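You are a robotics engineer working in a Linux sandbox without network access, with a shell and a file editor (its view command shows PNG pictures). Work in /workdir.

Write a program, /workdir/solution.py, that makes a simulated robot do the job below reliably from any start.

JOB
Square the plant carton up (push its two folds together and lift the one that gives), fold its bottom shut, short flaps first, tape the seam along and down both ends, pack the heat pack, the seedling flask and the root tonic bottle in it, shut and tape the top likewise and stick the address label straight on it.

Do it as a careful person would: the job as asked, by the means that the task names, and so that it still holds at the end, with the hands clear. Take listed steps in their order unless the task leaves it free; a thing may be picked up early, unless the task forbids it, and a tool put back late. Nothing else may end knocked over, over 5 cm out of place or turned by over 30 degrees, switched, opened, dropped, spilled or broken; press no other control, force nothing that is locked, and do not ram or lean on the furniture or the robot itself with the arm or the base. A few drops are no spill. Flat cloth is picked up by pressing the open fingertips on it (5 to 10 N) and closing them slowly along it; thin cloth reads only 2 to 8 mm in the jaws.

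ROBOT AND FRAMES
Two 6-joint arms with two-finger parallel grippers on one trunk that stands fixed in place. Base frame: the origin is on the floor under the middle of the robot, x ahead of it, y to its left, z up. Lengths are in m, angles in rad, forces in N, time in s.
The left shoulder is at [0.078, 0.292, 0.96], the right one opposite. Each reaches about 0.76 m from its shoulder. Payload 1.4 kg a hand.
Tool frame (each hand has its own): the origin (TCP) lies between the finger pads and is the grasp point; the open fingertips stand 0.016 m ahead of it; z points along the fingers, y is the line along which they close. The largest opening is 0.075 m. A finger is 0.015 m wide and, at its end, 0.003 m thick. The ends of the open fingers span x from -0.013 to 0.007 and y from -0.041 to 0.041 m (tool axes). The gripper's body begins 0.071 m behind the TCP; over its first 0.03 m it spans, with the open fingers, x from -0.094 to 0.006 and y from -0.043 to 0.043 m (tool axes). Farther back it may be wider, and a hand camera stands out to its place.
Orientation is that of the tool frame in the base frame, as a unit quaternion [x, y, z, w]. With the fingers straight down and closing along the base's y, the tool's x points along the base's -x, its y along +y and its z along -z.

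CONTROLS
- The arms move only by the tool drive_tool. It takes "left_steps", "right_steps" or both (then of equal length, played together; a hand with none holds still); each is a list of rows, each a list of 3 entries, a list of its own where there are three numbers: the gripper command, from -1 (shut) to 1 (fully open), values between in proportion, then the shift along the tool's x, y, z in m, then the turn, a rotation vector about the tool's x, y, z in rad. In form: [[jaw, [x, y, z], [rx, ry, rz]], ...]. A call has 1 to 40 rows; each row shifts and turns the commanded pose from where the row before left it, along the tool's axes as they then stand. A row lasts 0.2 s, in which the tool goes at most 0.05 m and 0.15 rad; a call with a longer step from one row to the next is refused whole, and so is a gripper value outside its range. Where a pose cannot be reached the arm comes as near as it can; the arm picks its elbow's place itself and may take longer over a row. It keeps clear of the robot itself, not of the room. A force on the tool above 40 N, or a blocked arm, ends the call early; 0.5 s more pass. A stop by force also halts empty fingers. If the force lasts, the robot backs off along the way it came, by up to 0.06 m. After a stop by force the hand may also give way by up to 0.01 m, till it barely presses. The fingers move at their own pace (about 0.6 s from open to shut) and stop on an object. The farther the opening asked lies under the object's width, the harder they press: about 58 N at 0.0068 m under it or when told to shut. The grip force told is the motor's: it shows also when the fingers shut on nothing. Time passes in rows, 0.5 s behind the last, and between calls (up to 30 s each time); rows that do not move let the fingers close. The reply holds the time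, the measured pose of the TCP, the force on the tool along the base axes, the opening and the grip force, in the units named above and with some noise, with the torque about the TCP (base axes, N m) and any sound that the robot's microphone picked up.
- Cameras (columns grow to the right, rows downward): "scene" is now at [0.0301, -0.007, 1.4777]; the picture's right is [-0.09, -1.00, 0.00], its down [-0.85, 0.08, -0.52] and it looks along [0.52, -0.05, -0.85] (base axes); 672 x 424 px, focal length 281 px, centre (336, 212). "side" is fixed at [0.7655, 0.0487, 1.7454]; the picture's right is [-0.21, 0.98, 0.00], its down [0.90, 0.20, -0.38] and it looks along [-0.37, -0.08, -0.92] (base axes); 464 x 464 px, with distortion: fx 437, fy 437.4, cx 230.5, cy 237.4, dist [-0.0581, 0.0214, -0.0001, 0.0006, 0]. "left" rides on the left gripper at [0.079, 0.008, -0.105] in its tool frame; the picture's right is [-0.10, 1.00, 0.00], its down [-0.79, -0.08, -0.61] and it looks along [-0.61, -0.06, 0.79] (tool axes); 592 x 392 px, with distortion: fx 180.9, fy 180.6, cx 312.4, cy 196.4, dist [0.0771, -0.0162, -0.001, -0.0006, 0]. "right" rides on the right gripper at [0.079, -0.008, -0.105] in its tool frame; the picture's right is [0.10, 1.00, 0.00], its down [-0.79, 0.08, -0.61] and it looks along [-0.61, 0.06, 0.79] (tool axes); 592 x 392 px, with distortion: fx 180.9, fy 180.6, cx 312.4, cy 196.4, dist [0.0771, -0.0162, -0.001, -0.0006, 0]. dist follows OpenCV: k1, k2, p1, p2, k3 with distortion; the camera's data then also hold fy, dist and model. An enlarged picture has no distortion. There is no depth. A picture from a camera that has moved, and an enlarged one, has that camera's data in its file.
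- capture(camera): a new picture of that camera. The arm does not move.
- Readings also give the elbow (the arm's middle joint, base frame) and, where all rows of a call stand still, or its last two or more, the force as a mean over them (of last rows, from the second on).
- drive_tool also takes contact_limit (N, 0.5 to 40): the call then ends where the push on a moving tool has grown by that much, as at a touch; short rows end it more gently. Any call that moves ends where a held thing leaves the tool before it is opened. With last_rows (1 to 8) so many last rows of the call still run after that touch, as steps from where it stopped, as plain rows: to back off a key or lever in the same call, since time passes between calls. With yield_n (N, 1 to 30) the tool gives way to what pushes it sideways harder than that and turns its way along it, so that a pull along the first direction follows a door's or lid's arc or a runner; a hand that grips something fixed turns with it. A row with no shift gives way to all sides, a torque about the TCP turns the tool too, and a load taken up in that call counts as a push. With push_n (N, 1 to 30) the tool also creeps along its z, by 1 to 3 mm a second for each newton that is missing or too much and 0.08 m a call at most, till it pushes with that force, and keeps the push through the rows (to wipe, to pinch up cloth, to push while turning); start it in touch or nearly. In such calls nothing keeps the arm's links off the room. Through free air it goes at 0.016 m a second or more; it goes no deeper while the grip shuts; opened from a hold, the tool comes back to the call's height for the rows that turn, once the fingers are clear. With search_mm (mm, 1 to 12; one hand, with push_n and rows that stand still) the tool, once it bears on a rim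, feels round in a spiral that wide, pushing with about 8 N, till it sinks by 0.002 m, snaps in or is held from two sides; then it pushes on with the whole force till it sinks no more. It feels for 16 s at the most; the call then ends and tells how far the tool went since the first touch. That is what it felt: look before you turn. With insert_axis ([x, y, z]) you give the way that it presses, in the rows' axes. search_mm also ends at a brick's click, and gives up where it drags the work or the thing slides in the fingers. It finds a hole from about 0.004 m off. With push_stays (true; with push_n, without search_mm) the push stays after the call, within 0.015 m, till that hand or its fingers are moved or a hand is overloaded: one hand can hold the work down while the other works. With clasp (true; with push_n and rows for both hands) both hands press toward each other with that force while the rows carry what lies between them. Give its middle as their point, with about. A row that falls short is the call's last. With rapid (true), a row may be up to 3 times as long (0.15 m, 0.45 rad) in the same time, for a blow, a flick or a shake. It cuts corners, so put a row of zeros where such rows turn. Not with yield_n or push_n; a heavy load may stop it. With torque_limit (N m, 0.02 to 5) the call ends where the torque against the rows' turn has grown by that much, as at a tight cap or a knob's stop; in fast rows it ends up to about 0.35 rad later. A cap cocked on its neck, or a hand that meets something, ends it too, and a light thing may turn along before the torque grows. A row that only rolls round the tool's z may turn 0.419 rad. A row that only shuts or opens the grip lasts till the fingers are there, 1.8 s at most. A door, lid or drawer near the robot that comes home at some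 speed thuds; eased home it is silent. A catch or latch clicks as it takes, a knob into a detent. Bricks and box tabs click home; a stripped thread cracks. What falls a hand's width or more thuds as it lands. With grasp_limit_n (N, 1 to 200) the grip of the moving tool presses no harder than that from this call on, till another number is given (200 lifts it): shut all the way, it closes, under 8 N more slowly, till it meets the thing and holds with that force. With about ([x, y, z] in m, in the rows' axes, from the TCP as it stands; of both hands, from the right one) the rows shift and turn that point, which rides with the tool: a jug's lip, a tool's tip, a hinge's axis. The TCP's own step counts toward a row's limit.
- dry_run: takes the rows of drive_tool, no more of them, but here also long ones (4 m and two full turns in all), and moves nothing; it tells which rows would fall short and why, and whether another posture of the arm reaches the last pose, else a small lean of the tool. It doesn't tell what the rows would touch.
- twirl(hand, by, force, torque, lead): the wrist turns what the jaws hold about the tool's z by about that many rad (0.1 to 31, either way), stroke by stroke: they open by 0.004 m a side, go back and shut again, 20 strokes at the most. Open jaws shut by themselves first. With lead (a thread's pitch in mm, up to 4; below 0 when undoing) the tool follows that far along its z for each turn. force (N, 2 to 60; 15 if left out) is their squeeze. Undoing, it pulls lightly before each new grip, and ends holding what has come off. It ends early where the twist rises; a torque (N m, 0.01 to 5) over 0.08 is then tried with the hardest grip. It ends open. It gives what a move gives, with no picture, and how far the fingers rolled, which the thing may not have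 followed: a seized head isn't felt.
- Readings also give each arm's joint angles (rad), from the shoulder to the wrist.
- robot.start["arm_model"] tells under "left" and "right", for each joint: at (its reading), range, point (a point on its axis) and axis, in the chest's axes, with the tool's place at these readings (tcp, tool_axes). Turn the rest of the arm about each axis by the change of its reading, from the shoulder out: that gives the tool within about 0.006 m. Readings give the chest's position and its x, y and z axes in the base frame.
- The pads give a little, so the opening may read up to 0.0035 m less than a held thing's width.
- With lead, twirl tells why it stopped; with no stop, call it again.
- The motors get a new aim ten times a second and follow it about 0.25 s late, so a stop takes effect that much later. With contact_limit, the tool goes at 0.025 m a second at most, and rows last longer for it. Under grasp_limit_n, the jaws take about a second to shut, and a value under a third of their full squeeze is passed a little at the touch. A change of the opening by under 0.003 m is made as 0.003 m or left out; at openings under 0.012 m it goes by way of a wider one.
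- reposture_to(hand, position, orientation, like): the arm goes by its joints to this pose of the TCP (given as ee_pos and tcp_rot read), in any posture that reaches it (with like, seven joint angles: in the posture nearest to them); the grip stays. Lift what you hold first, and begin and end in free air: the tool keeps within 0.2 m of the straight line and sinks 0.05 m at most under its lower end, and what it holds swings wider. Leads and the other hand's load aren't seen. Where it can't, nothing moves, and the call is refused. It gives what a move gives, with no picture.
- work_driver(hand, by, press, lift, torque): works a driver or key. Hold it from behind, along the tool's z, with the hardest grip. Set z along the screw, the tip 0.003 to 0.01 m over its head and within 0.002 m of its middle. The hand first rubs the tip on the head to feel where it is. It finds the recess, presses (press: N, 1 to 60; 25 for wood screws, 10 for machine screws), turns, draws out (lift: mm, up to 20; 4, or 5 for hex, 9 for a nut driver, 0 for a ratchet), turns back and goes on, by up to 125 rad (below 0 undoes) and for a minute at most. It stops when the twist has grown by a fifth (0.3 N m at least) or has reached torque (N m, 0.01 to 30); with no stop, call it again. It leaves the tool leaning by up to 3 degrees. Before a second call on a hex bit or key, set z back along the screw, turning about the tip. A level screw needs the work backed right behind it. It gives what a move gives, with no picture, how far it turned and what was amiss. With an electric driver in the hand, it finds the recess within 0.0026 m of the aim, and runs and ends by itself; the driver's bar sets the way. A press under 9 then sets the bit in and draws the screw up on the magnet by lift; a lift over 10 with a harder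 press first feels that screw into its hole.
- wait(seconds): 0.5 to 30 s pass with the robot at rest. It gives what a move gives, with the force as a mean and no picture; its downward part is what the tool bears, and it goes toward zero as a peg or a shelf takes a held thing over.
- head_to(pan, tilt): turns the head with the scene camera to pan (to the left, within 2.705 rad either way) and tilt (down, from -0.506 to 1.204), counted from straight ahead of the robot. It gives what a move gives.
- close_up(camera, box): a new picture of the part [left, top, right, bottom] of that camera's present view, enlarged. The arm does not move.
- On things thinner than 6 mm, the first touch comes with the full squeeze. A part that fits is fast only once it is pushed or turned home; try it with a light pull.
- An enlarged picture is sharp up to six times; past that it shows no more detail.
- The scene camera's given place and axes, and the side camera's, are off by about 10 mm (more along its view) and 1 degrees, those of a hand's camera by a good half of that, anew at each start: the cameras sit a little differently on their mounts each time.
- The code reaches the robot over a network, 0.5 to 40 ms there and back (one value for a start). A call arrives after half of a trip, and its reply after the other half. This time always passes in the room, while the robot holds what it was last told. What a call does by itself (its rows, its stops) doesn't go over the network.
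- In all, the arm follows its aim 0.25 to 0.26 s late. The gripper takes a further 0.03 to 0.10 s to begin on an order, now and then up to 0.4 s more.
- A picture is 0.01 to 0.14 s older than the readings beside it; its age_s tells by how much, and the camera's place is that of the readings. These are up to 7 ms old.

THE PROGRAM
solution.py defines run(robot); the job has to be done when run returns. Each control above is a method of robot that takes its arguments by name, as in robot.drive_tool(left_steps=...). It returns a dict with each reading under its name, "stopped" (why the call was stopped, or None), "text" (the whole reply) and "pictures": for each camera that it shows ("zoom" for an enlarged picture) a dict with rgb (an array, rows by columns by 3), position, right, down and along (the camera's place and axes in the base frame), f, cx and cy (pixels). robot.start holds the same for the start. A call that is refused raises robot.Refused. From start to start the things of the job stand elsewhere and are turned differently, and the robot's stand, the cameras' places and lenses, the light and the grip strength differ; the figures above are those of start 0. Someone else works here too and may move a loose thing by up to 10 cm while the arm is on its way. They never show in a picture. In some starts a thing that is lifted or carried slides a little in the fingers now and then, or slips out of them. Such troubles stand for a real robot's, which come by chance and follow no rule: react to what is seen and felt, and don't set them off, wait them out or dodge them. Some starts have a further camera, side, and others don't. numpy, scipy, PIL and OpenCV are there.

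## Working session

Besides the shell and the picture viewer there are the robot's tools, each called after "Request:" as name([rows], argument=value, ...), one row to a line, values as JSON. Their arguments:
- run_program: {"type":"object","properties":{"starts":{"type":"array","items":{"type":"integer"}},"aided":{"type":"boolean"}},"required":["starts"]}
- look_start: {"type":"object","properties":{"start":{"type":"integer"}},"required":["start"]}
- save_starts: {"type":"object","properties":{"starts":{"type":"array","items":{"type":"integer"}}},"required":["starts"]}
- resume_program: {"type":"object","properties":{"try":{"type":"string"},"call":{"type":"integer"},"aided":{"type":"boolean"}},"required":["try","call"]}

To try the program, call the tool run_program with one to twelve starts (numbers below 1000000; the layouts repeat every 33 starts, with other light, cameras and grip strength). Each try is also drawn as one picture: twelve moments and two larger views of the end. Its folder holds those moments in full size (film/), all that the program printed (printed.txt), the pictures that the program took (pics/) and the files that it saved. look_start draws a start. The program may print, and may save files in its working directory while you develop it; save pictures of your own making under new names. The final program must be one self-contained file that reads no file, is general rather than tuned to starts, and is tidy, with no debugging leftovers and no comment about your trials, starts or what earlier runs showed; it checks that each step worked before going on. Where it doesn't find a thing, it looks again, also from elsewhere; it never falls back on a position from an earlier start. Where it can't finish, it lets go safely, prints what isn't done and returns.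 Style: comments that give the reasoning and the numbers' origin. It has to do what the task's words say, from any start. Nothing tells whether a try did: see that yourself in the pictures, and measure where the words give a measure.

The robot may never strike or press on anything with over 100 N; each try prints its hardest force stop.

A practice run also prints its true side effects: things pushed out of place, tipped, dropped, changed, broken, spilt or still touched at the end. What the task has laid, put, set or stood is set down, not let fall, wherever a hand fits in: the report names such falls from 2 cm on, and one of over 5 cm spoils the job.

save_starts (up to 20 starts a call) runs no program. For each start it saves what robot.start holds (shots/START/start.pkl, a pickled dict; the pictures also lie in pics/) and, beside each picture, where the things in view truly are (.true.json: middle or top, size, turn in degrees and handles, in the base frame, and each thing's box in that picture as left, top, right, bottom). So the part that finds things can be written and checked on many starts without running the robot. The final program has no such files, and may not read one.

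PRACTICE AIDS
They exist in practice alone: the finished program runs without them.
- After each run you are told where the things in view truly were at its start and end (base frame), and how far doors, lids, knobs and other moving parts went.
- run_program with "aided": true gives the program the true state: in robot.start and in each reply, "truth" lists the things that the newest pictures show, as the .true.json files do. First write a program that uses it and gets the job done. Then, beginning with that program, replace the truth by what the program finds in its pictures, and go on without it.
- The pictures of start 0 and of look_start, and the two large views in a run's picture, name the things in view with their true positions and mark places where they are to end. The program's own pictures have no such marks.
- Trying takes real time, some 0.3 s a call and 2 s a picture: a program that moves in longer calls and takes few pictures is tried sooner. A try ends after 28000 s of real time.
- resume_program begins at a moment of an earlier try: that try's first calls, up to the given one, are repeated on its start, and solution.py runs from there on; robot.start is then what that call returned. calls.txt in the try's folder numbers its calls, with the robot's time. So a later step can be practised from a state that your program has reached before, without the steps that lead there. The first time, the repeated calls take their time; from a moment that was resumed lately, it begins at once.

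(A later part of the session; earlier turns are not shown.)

```bash
cd /workdir && ls && wc -l src/*.py
```

```text
__pycache__
ed.py
exp
last
layouts.pkl
lg
mj
mk
mockparts.py
mockrun
mont
pics
runs
shots
solution.py
src
src_old8
src_old9
start0
tools.py
   143 src/a_kin.py
   234 src/b_rig.py
   208 src/c_see.py
   105 src/d_room.py
    97 src/dev.py
   173 src/e_cal.py
   157 src/f_carton.py
   130 src/f_things.py
   119 src/g_job.py
   120 src/g_look.py
   243 src/h_square.py
   100 src/i_turn.py
   166 src/j_fold.py
   191 src/k_tape.py
   169 src/l_pack.py
    81 src/m_label.py
   124 src/x_job.py
  2560 total
```

```bash
cd /workdir && cat src/b_rig.py
```

```text
# ------------------------------------------------------------------- motion

HANDS = ("left", "right")
OPEN, SHUT = 1.0, -1.0
MAX_OPENING = 0.075
TIP = 0.016                                 # the fingertips' place along the tool's z
STIFFNESS = vec(80, 80, 80, 12, 12, 12)     # N m per rad: each joint's torque over its lag, from the readings
LAG = vec(0.004, 0.011, 0.009, 0.010, 0.010, 0.008)     # rad by which friction holds each joint back
MOST_GIVE = vec(0.135, 0.39)                # m and rad: a tool that lags by 0.15 m or 0.45 rad counts as blocked


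class Failed(Exception):
    """A step did not work."""


class Mishap(Failed):
    """A step did not work, but may do so when it is tried again from a new look."""


def jaw_for(width):
    return float(np.clip(2 * width / MAX_OPENING - 1, -1, 1))


def line(A, B, step=0.03, turn=0.12):
    """Poses from A (left out) to B, no more than step (m) and turn (rad) apart."""
    d, a = apart(A, B)
    n = max(1, math.ceil(max(d / step, a / turn) - 1e-6))
    return [blend(A, B, (i + 1) / n) for i in range(n)]


def through(A, ways, step=0.03, turn=0.12):
    out = []
    for B in ways:
        out += line(A, B, step, turn)
        A = B
    return out


class Arm:
    """One arm, steered by true tool poses in the base frame.

    The motors' readings differ from true poses by the joints' zero offsets and a shift of the whole arm.
    The joints are soft springs with friction, so the command is the aim plus what each joint will lag by:
    its friction, the load's weight and the push that is wanted.
    """

    def __init__(self, rig, hand):
        self.rig, self.hand = rig, hand
        self.offset, self.shift = np.zeros(6), np.zeros(3)
        self.jaw = jaw_for(self.opening())
        self.weight, self.weight_at = 0.0, np.zeros(3)
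        self.push_at = vec(0, 0, TIP)       # where in the tool frame a push acts
        self.load = None                    # the name of what the jaws hold
        self.told, self.told_is_sure = self.motor_pose(), True
        self.restart()

    def restart(self):
        """Aim at where the arm is, with no push, as at the start and after a stop."""
        self.aim = self.read()
        self.lead, self.trim = np.zeros(6), np.zeros(6)
        self.push = np.zeros(3)

    def confirm_told(self):
        """In free air: give the commanded pose outright, for after a stop it is only known roughly."""
        if not self.told_is_sure:
            self.rig.call("reposture_to", hand=self.hand, position=self.told[:3, 3].tolist(),
                          orientation=Rotation.from_matrix(self.told[:3, :3]).as_quat().tolist())
            self.told_is_sure = True

    def motor_pose(self):
        reply = self.rig.reply
        return pose(reply[self.hand + "_ee_pos"], Rotation.from_quat(reply[self.hand + "_tcp_rot"]).as_matrix())

    def joints(self):
        return ik(self.hand, self.motor_pose())[0]

    def tool_at(self, q):
        return shifted(fk(self.hand, q + self.offset), self.shift)

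    def read(self):
        return self.tool_at(self.joints())

    def solve(self, T):
        """The motors' angles for a true pose, and their margin to the joints' ends."""
        q, margin = ik(self.hand, shifted(T, -self.shift), self.offset)
        return q - self.offset, margin

    def margin(self, T):
        return self.solve(T)[1]

    def set_offset(self, offset, shift):
        q = self.solve(self.aim)[0]
        self.offset, self.shift = offset, shift
        self.aim = self.tool_at(q)

    def opening(self):
        return self.rig.reply[self.hand + "_opening"]

    def force(self):
        return np.array(self.rig.reply[self.hand + "_contact_force"])

    def command(self, T, push):
        """Take T as the next aim; returns the motor pose to ask for."""
        q = self.solve(T)[0]
        change = q - self.solve(self.aim)[0]
        self.aim = T
        self.lead = np.clip(self.lead + 10 * change, -LAG, LAG)
        self.trim = self.trim * math.exp(-np.linalg.norm(change) / 0.5)     # a trim holds near its posture only
        tool, points, axes = chain(self.hand, q + self.offset)
        moment = (np.cross(apply(tool, self.push_at) - points, push)
                  + np.cross(apply(tool, self.weight_at) - points, self.weight * UP))
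        give = np.sum(axes * moment, 1) / STIFFNESS
        give /= max(1.0, *(apart(tool, fk(self.hand, q + self.offset + give)) / MOST_GIVE))
        q = q + self.lead + self.trim + give
        return fk(self.hand, np.clip(q, Q_LOW + 0.005, Q_HIGH - 0.005))

    def move(self, *ways, step=0.03, turn=0.12, push=None, **options):
        """Along straight lines; the push (N, base axes) changes evenly to the one given, or to none."""
        return self.rig.play({self: through(self.aim, ways, step, turn)}, {self: push}, **options)

    def move_by(self, d, **options):
        return self.move(shifted(self.aim, d), **options)

    def arc(self, T, start=None):
        """The path to T that is straight in the joints; unlike a straight line it never leaves their range."""
        a, b = self.solve(self.aim if start is None else start)[0], self.solve(T)[0]
        fine = [self.tool_at(a + (b - a) * s) for s in np.linspace(0, 1, 21)]
        worst = np.max([apart(A, B) for A, B in zip(fine, fine[1:])], axis=0)
        n = max(1, math.ceil(20 * max(worst[0] / 0.035, worst[1] / 0.11)))
        return [self.tool_at(a + (b - a) * (i + 1) / n) for i in range(n)]

    def swing(self, T):
        return self.rig.play({self: self.arc(T)})

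    def grip(self, jaw, force=None):
        self.jaw = jaw
        options = {} if force is None else {"grasp_limit_n": force}
        self.rig.play({self: [self.aim]}, {self: self.push}, **options)
        return self.opening()

    def settle(self, tolerance=0.001, tries=4):
        """In free air: trim each joint until the tool reads its aim."""
        for _ in range(tries):
            d, a = apart(self.read(), self.aim)
            if d < tolerance and a < 12 * tolerance:
                break
            error = self.solve(self.aim)[0] - self.joints()
            off = np.abs(error) > tolerance * vec(1, 1, 1, 2, 2, 5)
            self.lead = np.where(off, 0.8 * LAG * np.sign(error), self.lead)
            self.trim = np.clip(self.trim + np.where(off, error, 0) * 0.9, -0.1, 0.1)
            self.rig.play({self: [self.aim]}, {self: self.push})


class Rig:
    """The robot with its two arms and its last readings."""

    def __init__(self, robot):
        self.robot = robot
        self.reply = robot.start
        self.left, self.right = self.arms = [Arm(self, hand) for hand in HANDS]

    def arm(self, hand):
        return self.left if hand == "left" else self.right

    def call(self, name, **args):
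        reply = getattr(self.robot, name)(**args)
        if "left_ee_pos" in reply:
            self.reply = reply
        return reply

    def play(self, paths, pushes=None, **options):
        """Run each arm's poses, one a row, side by side; a push is one force to change to, or one for each row."""
        n, commands = max(len(p) for p in paths.values()), {}
        for arm, path in paths.items():
            push = (pushes or {}).get(arm)
            push = np.zeros(3) if push is None else np.asarray(push, float)
            pushed = push if push.ndim == 2 else np.linspace(arm.push, push, n + 1)[1:]
            commands[arm] = [arm.command(path[min(i, len(path) - 1)], pushed[i]) for i in range(n)]
            arm.push = pushed[-1]
        try:
            while n:
                done = self.drive(commands, options)
                commands, n = {arm: c[done:] for arm, c in commands.items()}, n - done
        except Mishap:
            for arm in paths:
                arm.restart()
            raise

    def drive(self, commands, options):
        """Send as many of these motor poses as one call takes, and return how many are behind us.

        drive_tool's rows count from the commanded pose, which the robot does not tell, so it is tracked here.
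        """
        poses, ends = {arm: [arm.told] for arm in commands}, []
        for goals in zip(*commands.values()):
            parts = max(len(line(p[-1], T, 0.048, 0.145)) for p, T in zip(poses.values(), goals))
            if ends and ends[-1] + parts > 40:
                break
            for p, T in zip(poses.values(), goals):
                p += [blend(p[-1], T, (k + 1) / parts) for k in range(parts)]
            ends.append(len(p) - 1)
        reply = self.call("drive_tool", **options, **{
            arm.hand + "_steps": [[arm.jaw, D[:3, 3].tolist(), rotvec(D[:3, :3]).tolist()] for D in map(np.matmul, map(inv, p), p[1:])]
            for arm, p in poses.items()})
        # A stop ends the call, and so does a row that falls short.
        stop = re.match(r"stopped in row (\d+) \((left|right)", reply["stopped"] or "")
        short = {hand: (int(row), float(d), float(a)) for hand, row, d, a in re.findall(
            r"(left|right) hand out of reach.*?row (\d+).*?short by ([\d.]+) m and ([\d.]+) rad", reply["text"])}
        row = int(stop[1]) if stop else min((s[0] for s in short.values()), default=ends[-1])
        for arm, p in poses.items():
            arm.told = arm.motor_pose() if reply["stopped"] else p[row]
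            if arm.hand in short and not reply["stopped"]:
                d, a = apart(p[row - 1], p[row])
                back = short[arm.hand][1] / d if d > 0.2 * a else short[arm.hand][2] / max(a, 1e-6)
                arm.told = blend(p[row], p[row - 1], min(1.0, back))
            arm.told_is_sure &= not (reply["stopped"] or short)
        # Fingers that merely lose touch with something count as having lost a held thing, too.
        if reply["stopped"] and not (stop and "held thing" in reply["stopped"] and self.arm(stop[2]).load is None):
            raise Mishap(reply["stopped"])
        if any(d > 0.015 or a > 0.08 for _, d, a in short.values()):
            raise Mishap("an arm was held back short of its aim")
        return max(1, sum(end <= row for end in ends))

    def move_both(self, left, right, step=0.03, turn=0.12, pushes=(None, None), **options):
        goals = dict(zip(self.arms, (left, right)))
        n = max(len(line(arm.aim, T, step, turn)) for arm, T in goals.items())
        return self.play({arm: [blend(arm.aim, T, (i + 1) / n) for i in range(n)] for arm, T in goals.items()},
                         dict(zip(self.arms, pushes)), **options)

    def picture(self, camera, box=None):
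        if box is None:
            return self.call("capture", camera=camera)["pictures"][camera]
        return self.call("close_up", camera=camera, box=[int(round(v)) for v in box])["pictures"]["zoom"]
```

```bash
cd /workdir && cat src/g_job.py src/g_look.py src/x_job.py
```

```text
# ---------------------------------------------------------- moving about safely

class Room:
    """What stands where, and ways for the arms that keep off it."""

    def __init__(self, rig):
        self.rig = rig
        self.things, self.places = {}, {}       # the shapes to keep off, and the loose things' own frames
        self.held = {hand: np.zeros((0, 4)) for hand in HANDS}      # balls in the tool frame for what a hand carries

    def other(self, arm):
        return self.rig.right if arm is self.rig.left else self.rig.left

    def balls(self, arm, T=None, opening=None):
        T = arm.aim if T is None else T
        opening = max(arm.opening(), (arm.jaw + 1) / 2 * MAX_OPENING) if opening is None else opening
        return np.vstack([placed_balls(T, self.held[arm.hand]), body_balls(arm.hand, T, opening)])

    def hiding(self):
        return np.vstack([self.balls(arm, arm.read()) for arm in self.rig.arms])

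    def gaps(self, arm, T, skip=(), opening=None, beside=None):
        """The room (m) that the arm has at T: to its joints' ends, the robot's body, the other arm and each thing."""
        balls = self.balls(arm, T, opening)
        gaps = [arm.margin(T) / 8, own_gap(balls) - 0.015]
        if "arm" not in skip:
            gaps.append(balls_gap(balls, self.balls(self.other(arm)) if beside is None else beside))
        if "table" not in skip:
            gaps.append((balls[:, 2] - balls[:, 3]).min() - TABLE)
        return vec(*gaps, *(t.gap(balls) for name, t in self.things.items() if name not in skip))

    def gap(self, *args):
        return self.gaps(*args).min()

    def travel(self, arm, T, skip=()):
        """Swing to T, by way of other poses if the direct way comes nearer to anything than its two ends do."""
        if arm.margin(T) < -0.02:
            raise Failed("the %s arm cannot reach where it has to go" % arm.hand)
        start, beside, rng = arm.aim, self.balls(self.other(arm)), np.random.default_rng(0)
        ends = np.minimum(self.gaps(arm, start, skip), self.gaps(arm, T, skip))
        need = np.minimum(ends - 0.003, np.r_[0.01, 0.015, 0.045, [0.03] * (len(ends) - 3)])
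        lifts = [vec(*d) for d in ((0, 0, 0.06), (0, 0, 0.12), (-0.04, 0, 0.2), (-0.04, 0.08 * SIDE[arm.hand], 0.06))]
        routes = [[]] + [[shifted(P, d)] for d in lifts for P in (T, start)]
        routes += [[shifted(start, a), shifted(T, b)] for a in lifts for b in lifts]
        routes += [[shifted(start, d), PARK[arm.hand], shifted(T, d)] for d in lifts]
        a, b = arm.solve(start)[0], arm.solve(T)[0]
        routes += [[arm.tool_at(q + rng.normal(0, 0.35, 6) - vec(0, 0.2, 0, 0, 0, 0)) for q in middles]
                   for middles in [[(a + b) / 2]] * 40 + [[a, b]] * 80]
        best, way = -1.0, None
        for ways in routes:
            if any(arm.margin(P) < 0.05 for P in ways):
                continue
            path, spare = sum((arm.arc(B, A) for A, B in zip([start] + ways, ways + [T])), []), 0.0
            for P in path:
                spare = min(spare, (self.gaps(arm, P, skip, None, beside) - need).min())
                if spare <= best:
                    break
            if spare > best:
                best, way = spare, path
            if best == 0:
                break
        if best < -0.015:
            raise Failed("the %s arm finds no free way" % arm.hand)
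        self.rig.play({arm: way})

    def park(self, *arms):
        for arm in arms or self.rig.arms:
            if apart(arm.aim, PARK[arm.hand])[0] > 0.02:
                self.travel(arm, PARK[arm.hand])
            arm.confirm_told()

    def carton_room(self, states):
        """The least room between the carton, in these states, and the other things."""
        points = np.vstack([t.shell() for name, t in self.things.items() if name != "carton"] + [vec(9, 0, 0, 0)])
        return min(carton.hull().gap(points) for carton in states)

    def room_on(self, arm, way, cartons, opening, floor, pinched=None):
        """The least room along a way on which the fingertips, and nothing else, touch the carton.

        Near the tips the room is counted in proportion, as an angle. Gives up once it is under floor.
        """
        room = min(arm.margin(T) for T in way) / 8
        depth = (TIP - hand_balls(opening)[:, 2]) / 0.07
        for T, carton in zip(way, cartons):
            if room < floor:
                break
            balls = self.balls(arm, T, opening)[len(self.held[arm.hand]):]
            gaps = carton.gaps(balls)
            if pinched is not None:
                gaps[:FINGER_BALLS] = carton.gaps(balls[:FINGER_BALLS], pinched)
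            gaps[:len(depth)] = np.where(depth > 0.2, gaps[:len(depth)] / np.clip(depth, 0.2, 1), 1)
            room = min(room, gaps.min(), self.gap(arm, T, ("arm", "carton"), opening))
        return room

    def best_ways(self, options, cartons, openings, enough=0.02, pinched=None):
        """Of each arm's ways (a pose for each of these states of the carton) the one, or the pair, with most room.

        The options come in the order of preference. Returns the index for each arm, and the room.
        """
        ranked = []
        for arm, ways in options.items():
            rooms, opening = [], openings[arm]
            for way in ways:
                rooms.append(min(enough, self.room_on(arm, way, cartons, opening, max(rooms, default=-1) - 0.012, pinched)))
                if rooms.count(enough) == 12:
                    break
            ranked.append([(i, rooms[i], [self.balls(arm, T, opening) for T in ways[i]])
                           for i in sorted(range(len(rooms)), key=lambda i: -rooms[i])[:12]])
        if len(ranked) == 1:
            return ranked[0][0][:2]
        best = (None, None, -1.0)
        for i, room_i, balls_i in ranked[0]:
            for k, room_k, balls_k in ranked[1]:
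                if min(room_i, room_k) > best[2]:
                    room = min(room_i, room_k, min(map(balls_gap, balls_i, balls_k)) - 0.015)
                    best = max(best, (i, k, room), key=lambda b: b[2])
        return best


# ------------------------------------------------------- keeping track of things

SEEN = 0.6              # the share of a thing's outline that must show
STRAY = 0.12            # a loose thing may have been moved by 0.1 m


class Looking(Room):
    """Where the loose things are. They are looked for again before each step, and from the hand before each grip."""

    def put(self, name, T):
        self.places[name], self.things[name] = T, shape_of(name, T)
        if name == "label":
            self.things["feeder"] = Thing(T @ FEEDER.T, FEEDER.half)

    def lifted(self, name):
        del self.places[name], self.things[name]

    def pick_up(self, arm, name, grip, width, force):
        """Shut the jaws, which stand round the thing with this grip, and see that they meet its width."""
        opening = arm.grip(SHUT, force)
        note("pick", name, opening, width)
        if not -0.006 < opening - width < 0.005:
            raise Mishap("the jaws missed the %s" % name)
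        arm.load, self.taken = name, (self.places[name], grip)
        self.lifted(name)

    def lost(self, arm):
        """What the hand held has slipped out of it."""
        name, (place, grip), arm.load, arm.weight = arm.load, self.taken, None, 0.0
        self.held[arm.hand] = np.zeros((0, 4))
        T = arm.aim @ inv(grip)
        self.put(name, flat_pose(*T[:2, 3], math.atan2(T[1, 0], T[0, 0]), FRAME_Z[name]))

    def set_table(self, edge, bench):
        """The leaflet's foot stands 0.42 m behind the table's edge, and it leans back by 36 degrees.

        The bench's own work lies from 0.165 m behind that edge and 0.08 m to the left of the table on.
        """
        self.table_edge, self.bench_edge = edge, bench
        self.things["shirts"] = Thing(pose((edge + 0.365, bench + 0.33, TABLE + 0.02)), (0.2, 0.25, 0.02))
        self.things["leaflet"] = Thing(pose((edge + 0.415, bench - 0.46, TABLE), rot(EY, rad(36))) @ pose((0.002, 0, 0.165)),
                                       (0.002, 0.26, 0.165))

    def see_thing(self, name, camera="scene"):
        """Look for it near where it was. Returns how far it has moved, or None if it is not to be seen."""
        old = self.places[name]
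        if camera == "scene":
            view = self.eyes.close(np.vstack([corners(pose(old[:3, 3]), (STRAY, STRAY)), self.things[name].rim()[:, :3]]))
        else:
            view = self.eyes.look(camera)
        T, share = find_thing(view, name, np.repeat(old[:2, 3], 2) + STRAY * vec(-1, 1, -1, 1))
        note("see", name, camera, T[:2, 3], math.degrees(math.atan2(T[1, 0], T[0, 0])), "share %.2f moved %.4f" % (share, apart(old, T)[0]))
        if share < SEEN:
            return None
        if name == "heat pack" and T[:3, 0] @ old[:3, 0] < 0:
            T = T @ pose(R=rot(UP, math.pi))
        self.put(name, T)
        return apart(old, T)[0]

    def search(self, name):
        """Look for it all over the table: from the head, and failing that from each hand."""
        x0, x1, finds = self.table_edge - 0.15 * (name == "gun"), self.table_edge + 0.44, []
        for y in (-0.25, 0.1, 0.45):
            view = self.eyes.close(corners(flat_pose((x0 + x1) / 2, y, 0), ((x1 - x0) / 2 + 0.03, 0.26), 0.0, 0.08), margin=0)
            finds.append(find_thing(view, name, (x0, x1, y - 0.21, y + 0.21)))
        for arm, y in ((self.rig.left, 0.35), (self.rig.left, 0.1), (self.rig.right, -0.2)):
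            if max(share for _, share in finds) > SEEN + 0.1:
                break
            self.travel(arm, pose((0.48, y, 1.08), pointing(0, rad(55), math.pi)))
            finds.append(find_thing(self.eyes.look(arm.hand), name, (x0, x1, y - 0.25, y + 0.25)))
            self.park(arm)
        T, share = max(finds, key=lambda find: find[1])
        if share < SEEN:
            raise Failed("the %s is not to be seen" % name)
        self.put(name, T)
        self.see_thing(name)

    def survey(self):
        """A thing that does not show now is hidden, and is taken to be where it was last seen.

        The head sees the bench too much from the side; what lies there is left to the hand's camera.
        """
        for name, T in list(self.places.items()):
            if T[1, 3] < self.bench_edge:
                self.see_thing(name)

    def see_from_afar(self, name, arm):
        """For a thing that does not show from near, as in the hand's own shadow."""
        if name != "gun" and self.see_thing(name) is not None:
            return
        self.travel(arm, lean_in(arm, shifted(arm.aim, 0.1 * UP)))
        if self.see_thing(name, arm.hand) is None:
            self.park(arm)
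            if self.see_thing(name) is None:
                self.search(name)

    def reach_for(self, name, arm, plan):
        """Bring the hand near the thing and look from there. plan() gives the pose to look from and the pose to grip in.

        Returns the latter, corrected by what was seen.
        """
        for _ in range(5):
            near, T = plan()
            before = self.places[name]
            self.travel(arm, near)
            arm.settle(0.003, 2)
            if self.see_thing(name, arm.hand) is None:
                self.see_from_afar(name, arm)
            if self.things[name].is_round:
                self.put(name, pose(self.places[name][:3, 3], before[:3, :3]))
            d, a = apart(before, self.places[name])
            if d < 0.012 and a < rad(8):
                if apart(arm.aim, near)[0] > 0.01:
                    self.travel(arm, near)
                return self.places[name] @ inv(before) @ T
            if d > 0.03:
                raise Mishap("the %s has been moved" % name)
        raise Failed("the %s is not to be seen from the hand" % name)


# ------------------------------------------------------------- the whole job

class Job(Labelling):
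    def __init__(self, robot):
        self.rig = Rig(robot)
        self.eyes = Eyes(self.rig)
        Room.__init__(self, self.rig)
        self.gun_home = None

    def prepare(self):
        rig = self.rig
        rig.call("head_to", pan=0.1, tilt=1.0)
        rig.play({arm: arm.arc(PARK[arm.hand]) for arm in rig.arms})
        if not any(calibrate(rig, self.eyes) for _ in range(3)):
            raise Failed("the cameras cannot be matched to the flat carton")
        self.set_carton(lying(flat_pose(*see_flat(self.eyes)[0]), FLAT_ANGLE))
        self.set_table(*find_table(self.eyes.look()))
        for name in PARTS:
            self.search(name)

    def look_round(self):
        self.park()
        self.see_carton()
        self.survey()

    def draw_back(self, arm):
        """Take the push off, let go of the carton and rise clear of it."""
        arm.restart()
        if arm.load and arm.opening() < 0.006:
            self.lost(arm)
        if apart(arm.aim, PARK[arm.hand])[0] < 0.03:
            return
        arm.move(arm.aim)
        if arm.load is None:
            arm.grip(max(arm.jaw, jaw_for(arm.opening() + 0.012)))
            arm.move(lean_in(arm, arm.aim @ pose((0, 0, -0.035))), step=0.012)
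        for _ in range(10):
            if min(t.gap(self.balls(arm)) for t in self.things.values()) > 0.02:
                break
            arm.move(lean_in(arm, shifted(arm.aim, 0.025 * UP)))

    def recover(self):
        """After a mishap: draw the hands back, put down what is held, and look at everything again."""
        for arm in self.rig.arms:
            self.draw_back(arm)
        self.park(self.rig.right)
        if self.rig.left.load == "gun":
            self.lay_gun(*self.taken)
        elif self.rig.left.load:
            self.set_down(self.rig.left.load, *self.taken, 0.06)
        self.look_round()

    def do(self, step):
        """Every step starts from what is seen, so after a mishap it can simply be begun again."""
        mishap = None
        for _ in range(6):
            try:
                if mishap:
                    self.recover()
                step()
                self.look_round()
                return
            except (Mishap, self.rig.robot.Refused) as error:
                mishap = error
                note("MISHAP", str(error)[:150])
                if DEBUG: DEBUG("mishap")
        raise Failed(str(mishap))

    def turn_bottom_up(self):
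        xy = self.spot + (0.02, -0.01)
        room, holds = self.plan_turn(0, xy)
        self.turn_carton(0, xy, holds)

    def shut_flaps(self):
        self.fold_short_flaps()
        self.look_round()
        self.crease_long_flaps(self.spot, rad(30))

    def ready_gun(self):
        self.carry_gun(self.crosswise())

    def make_room(self):
        flat = self.carton.as_flat()
        y = self.flat_goal(vec(*flat[:2, 3], math.atan2(flat[1, 0], flat[0, 0])))[1]
        note("room", y, self.bench_edge - y)
        edge = min(y + FLAT_HALF[1] + 0.125, self.bench_edge - 0.16)
        if not self.clear_table(edge):
            self.lay_flat_carton()
            if not self.clear_table(edge):
                raise Failed("an item cannot be reached")

    def tape(self):
        self.take_gun(WORK_GRIP)
        self.tape_seam()
        self.lay_gun(*self.taken)

    def turn_on_end(self):
        xy = self.spot + (0.04, -0.01)
        room, holds = self.plan_turn(1, xy)
        self.turn_carton(1, xy, holds)

    def turn_upright(self):
        self.right_carton(self.spot, PACKING_HEADING)

    def pack_all(self):
        for name in PACKING:
            if name in self.places:
                self.clear_table(0.0)
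                self.pack(name)

    def slide_back(self):
        self.slide_carton(self.spot + (0.02, -0.01), math.pi / 2)

    def return_gun(self):
        self.carry_gun(self.gun_home)

    def label(self):
        self.stick_label()
        self.press_label()

    spot = vec(0.46, 0.01)
    STEPS = "ready_gun make_room square_up turn_bottom_up shut_flaps tape turn_on_end turn_upright pack_all slide_back shut_flaps tape return_gun label".split()
```

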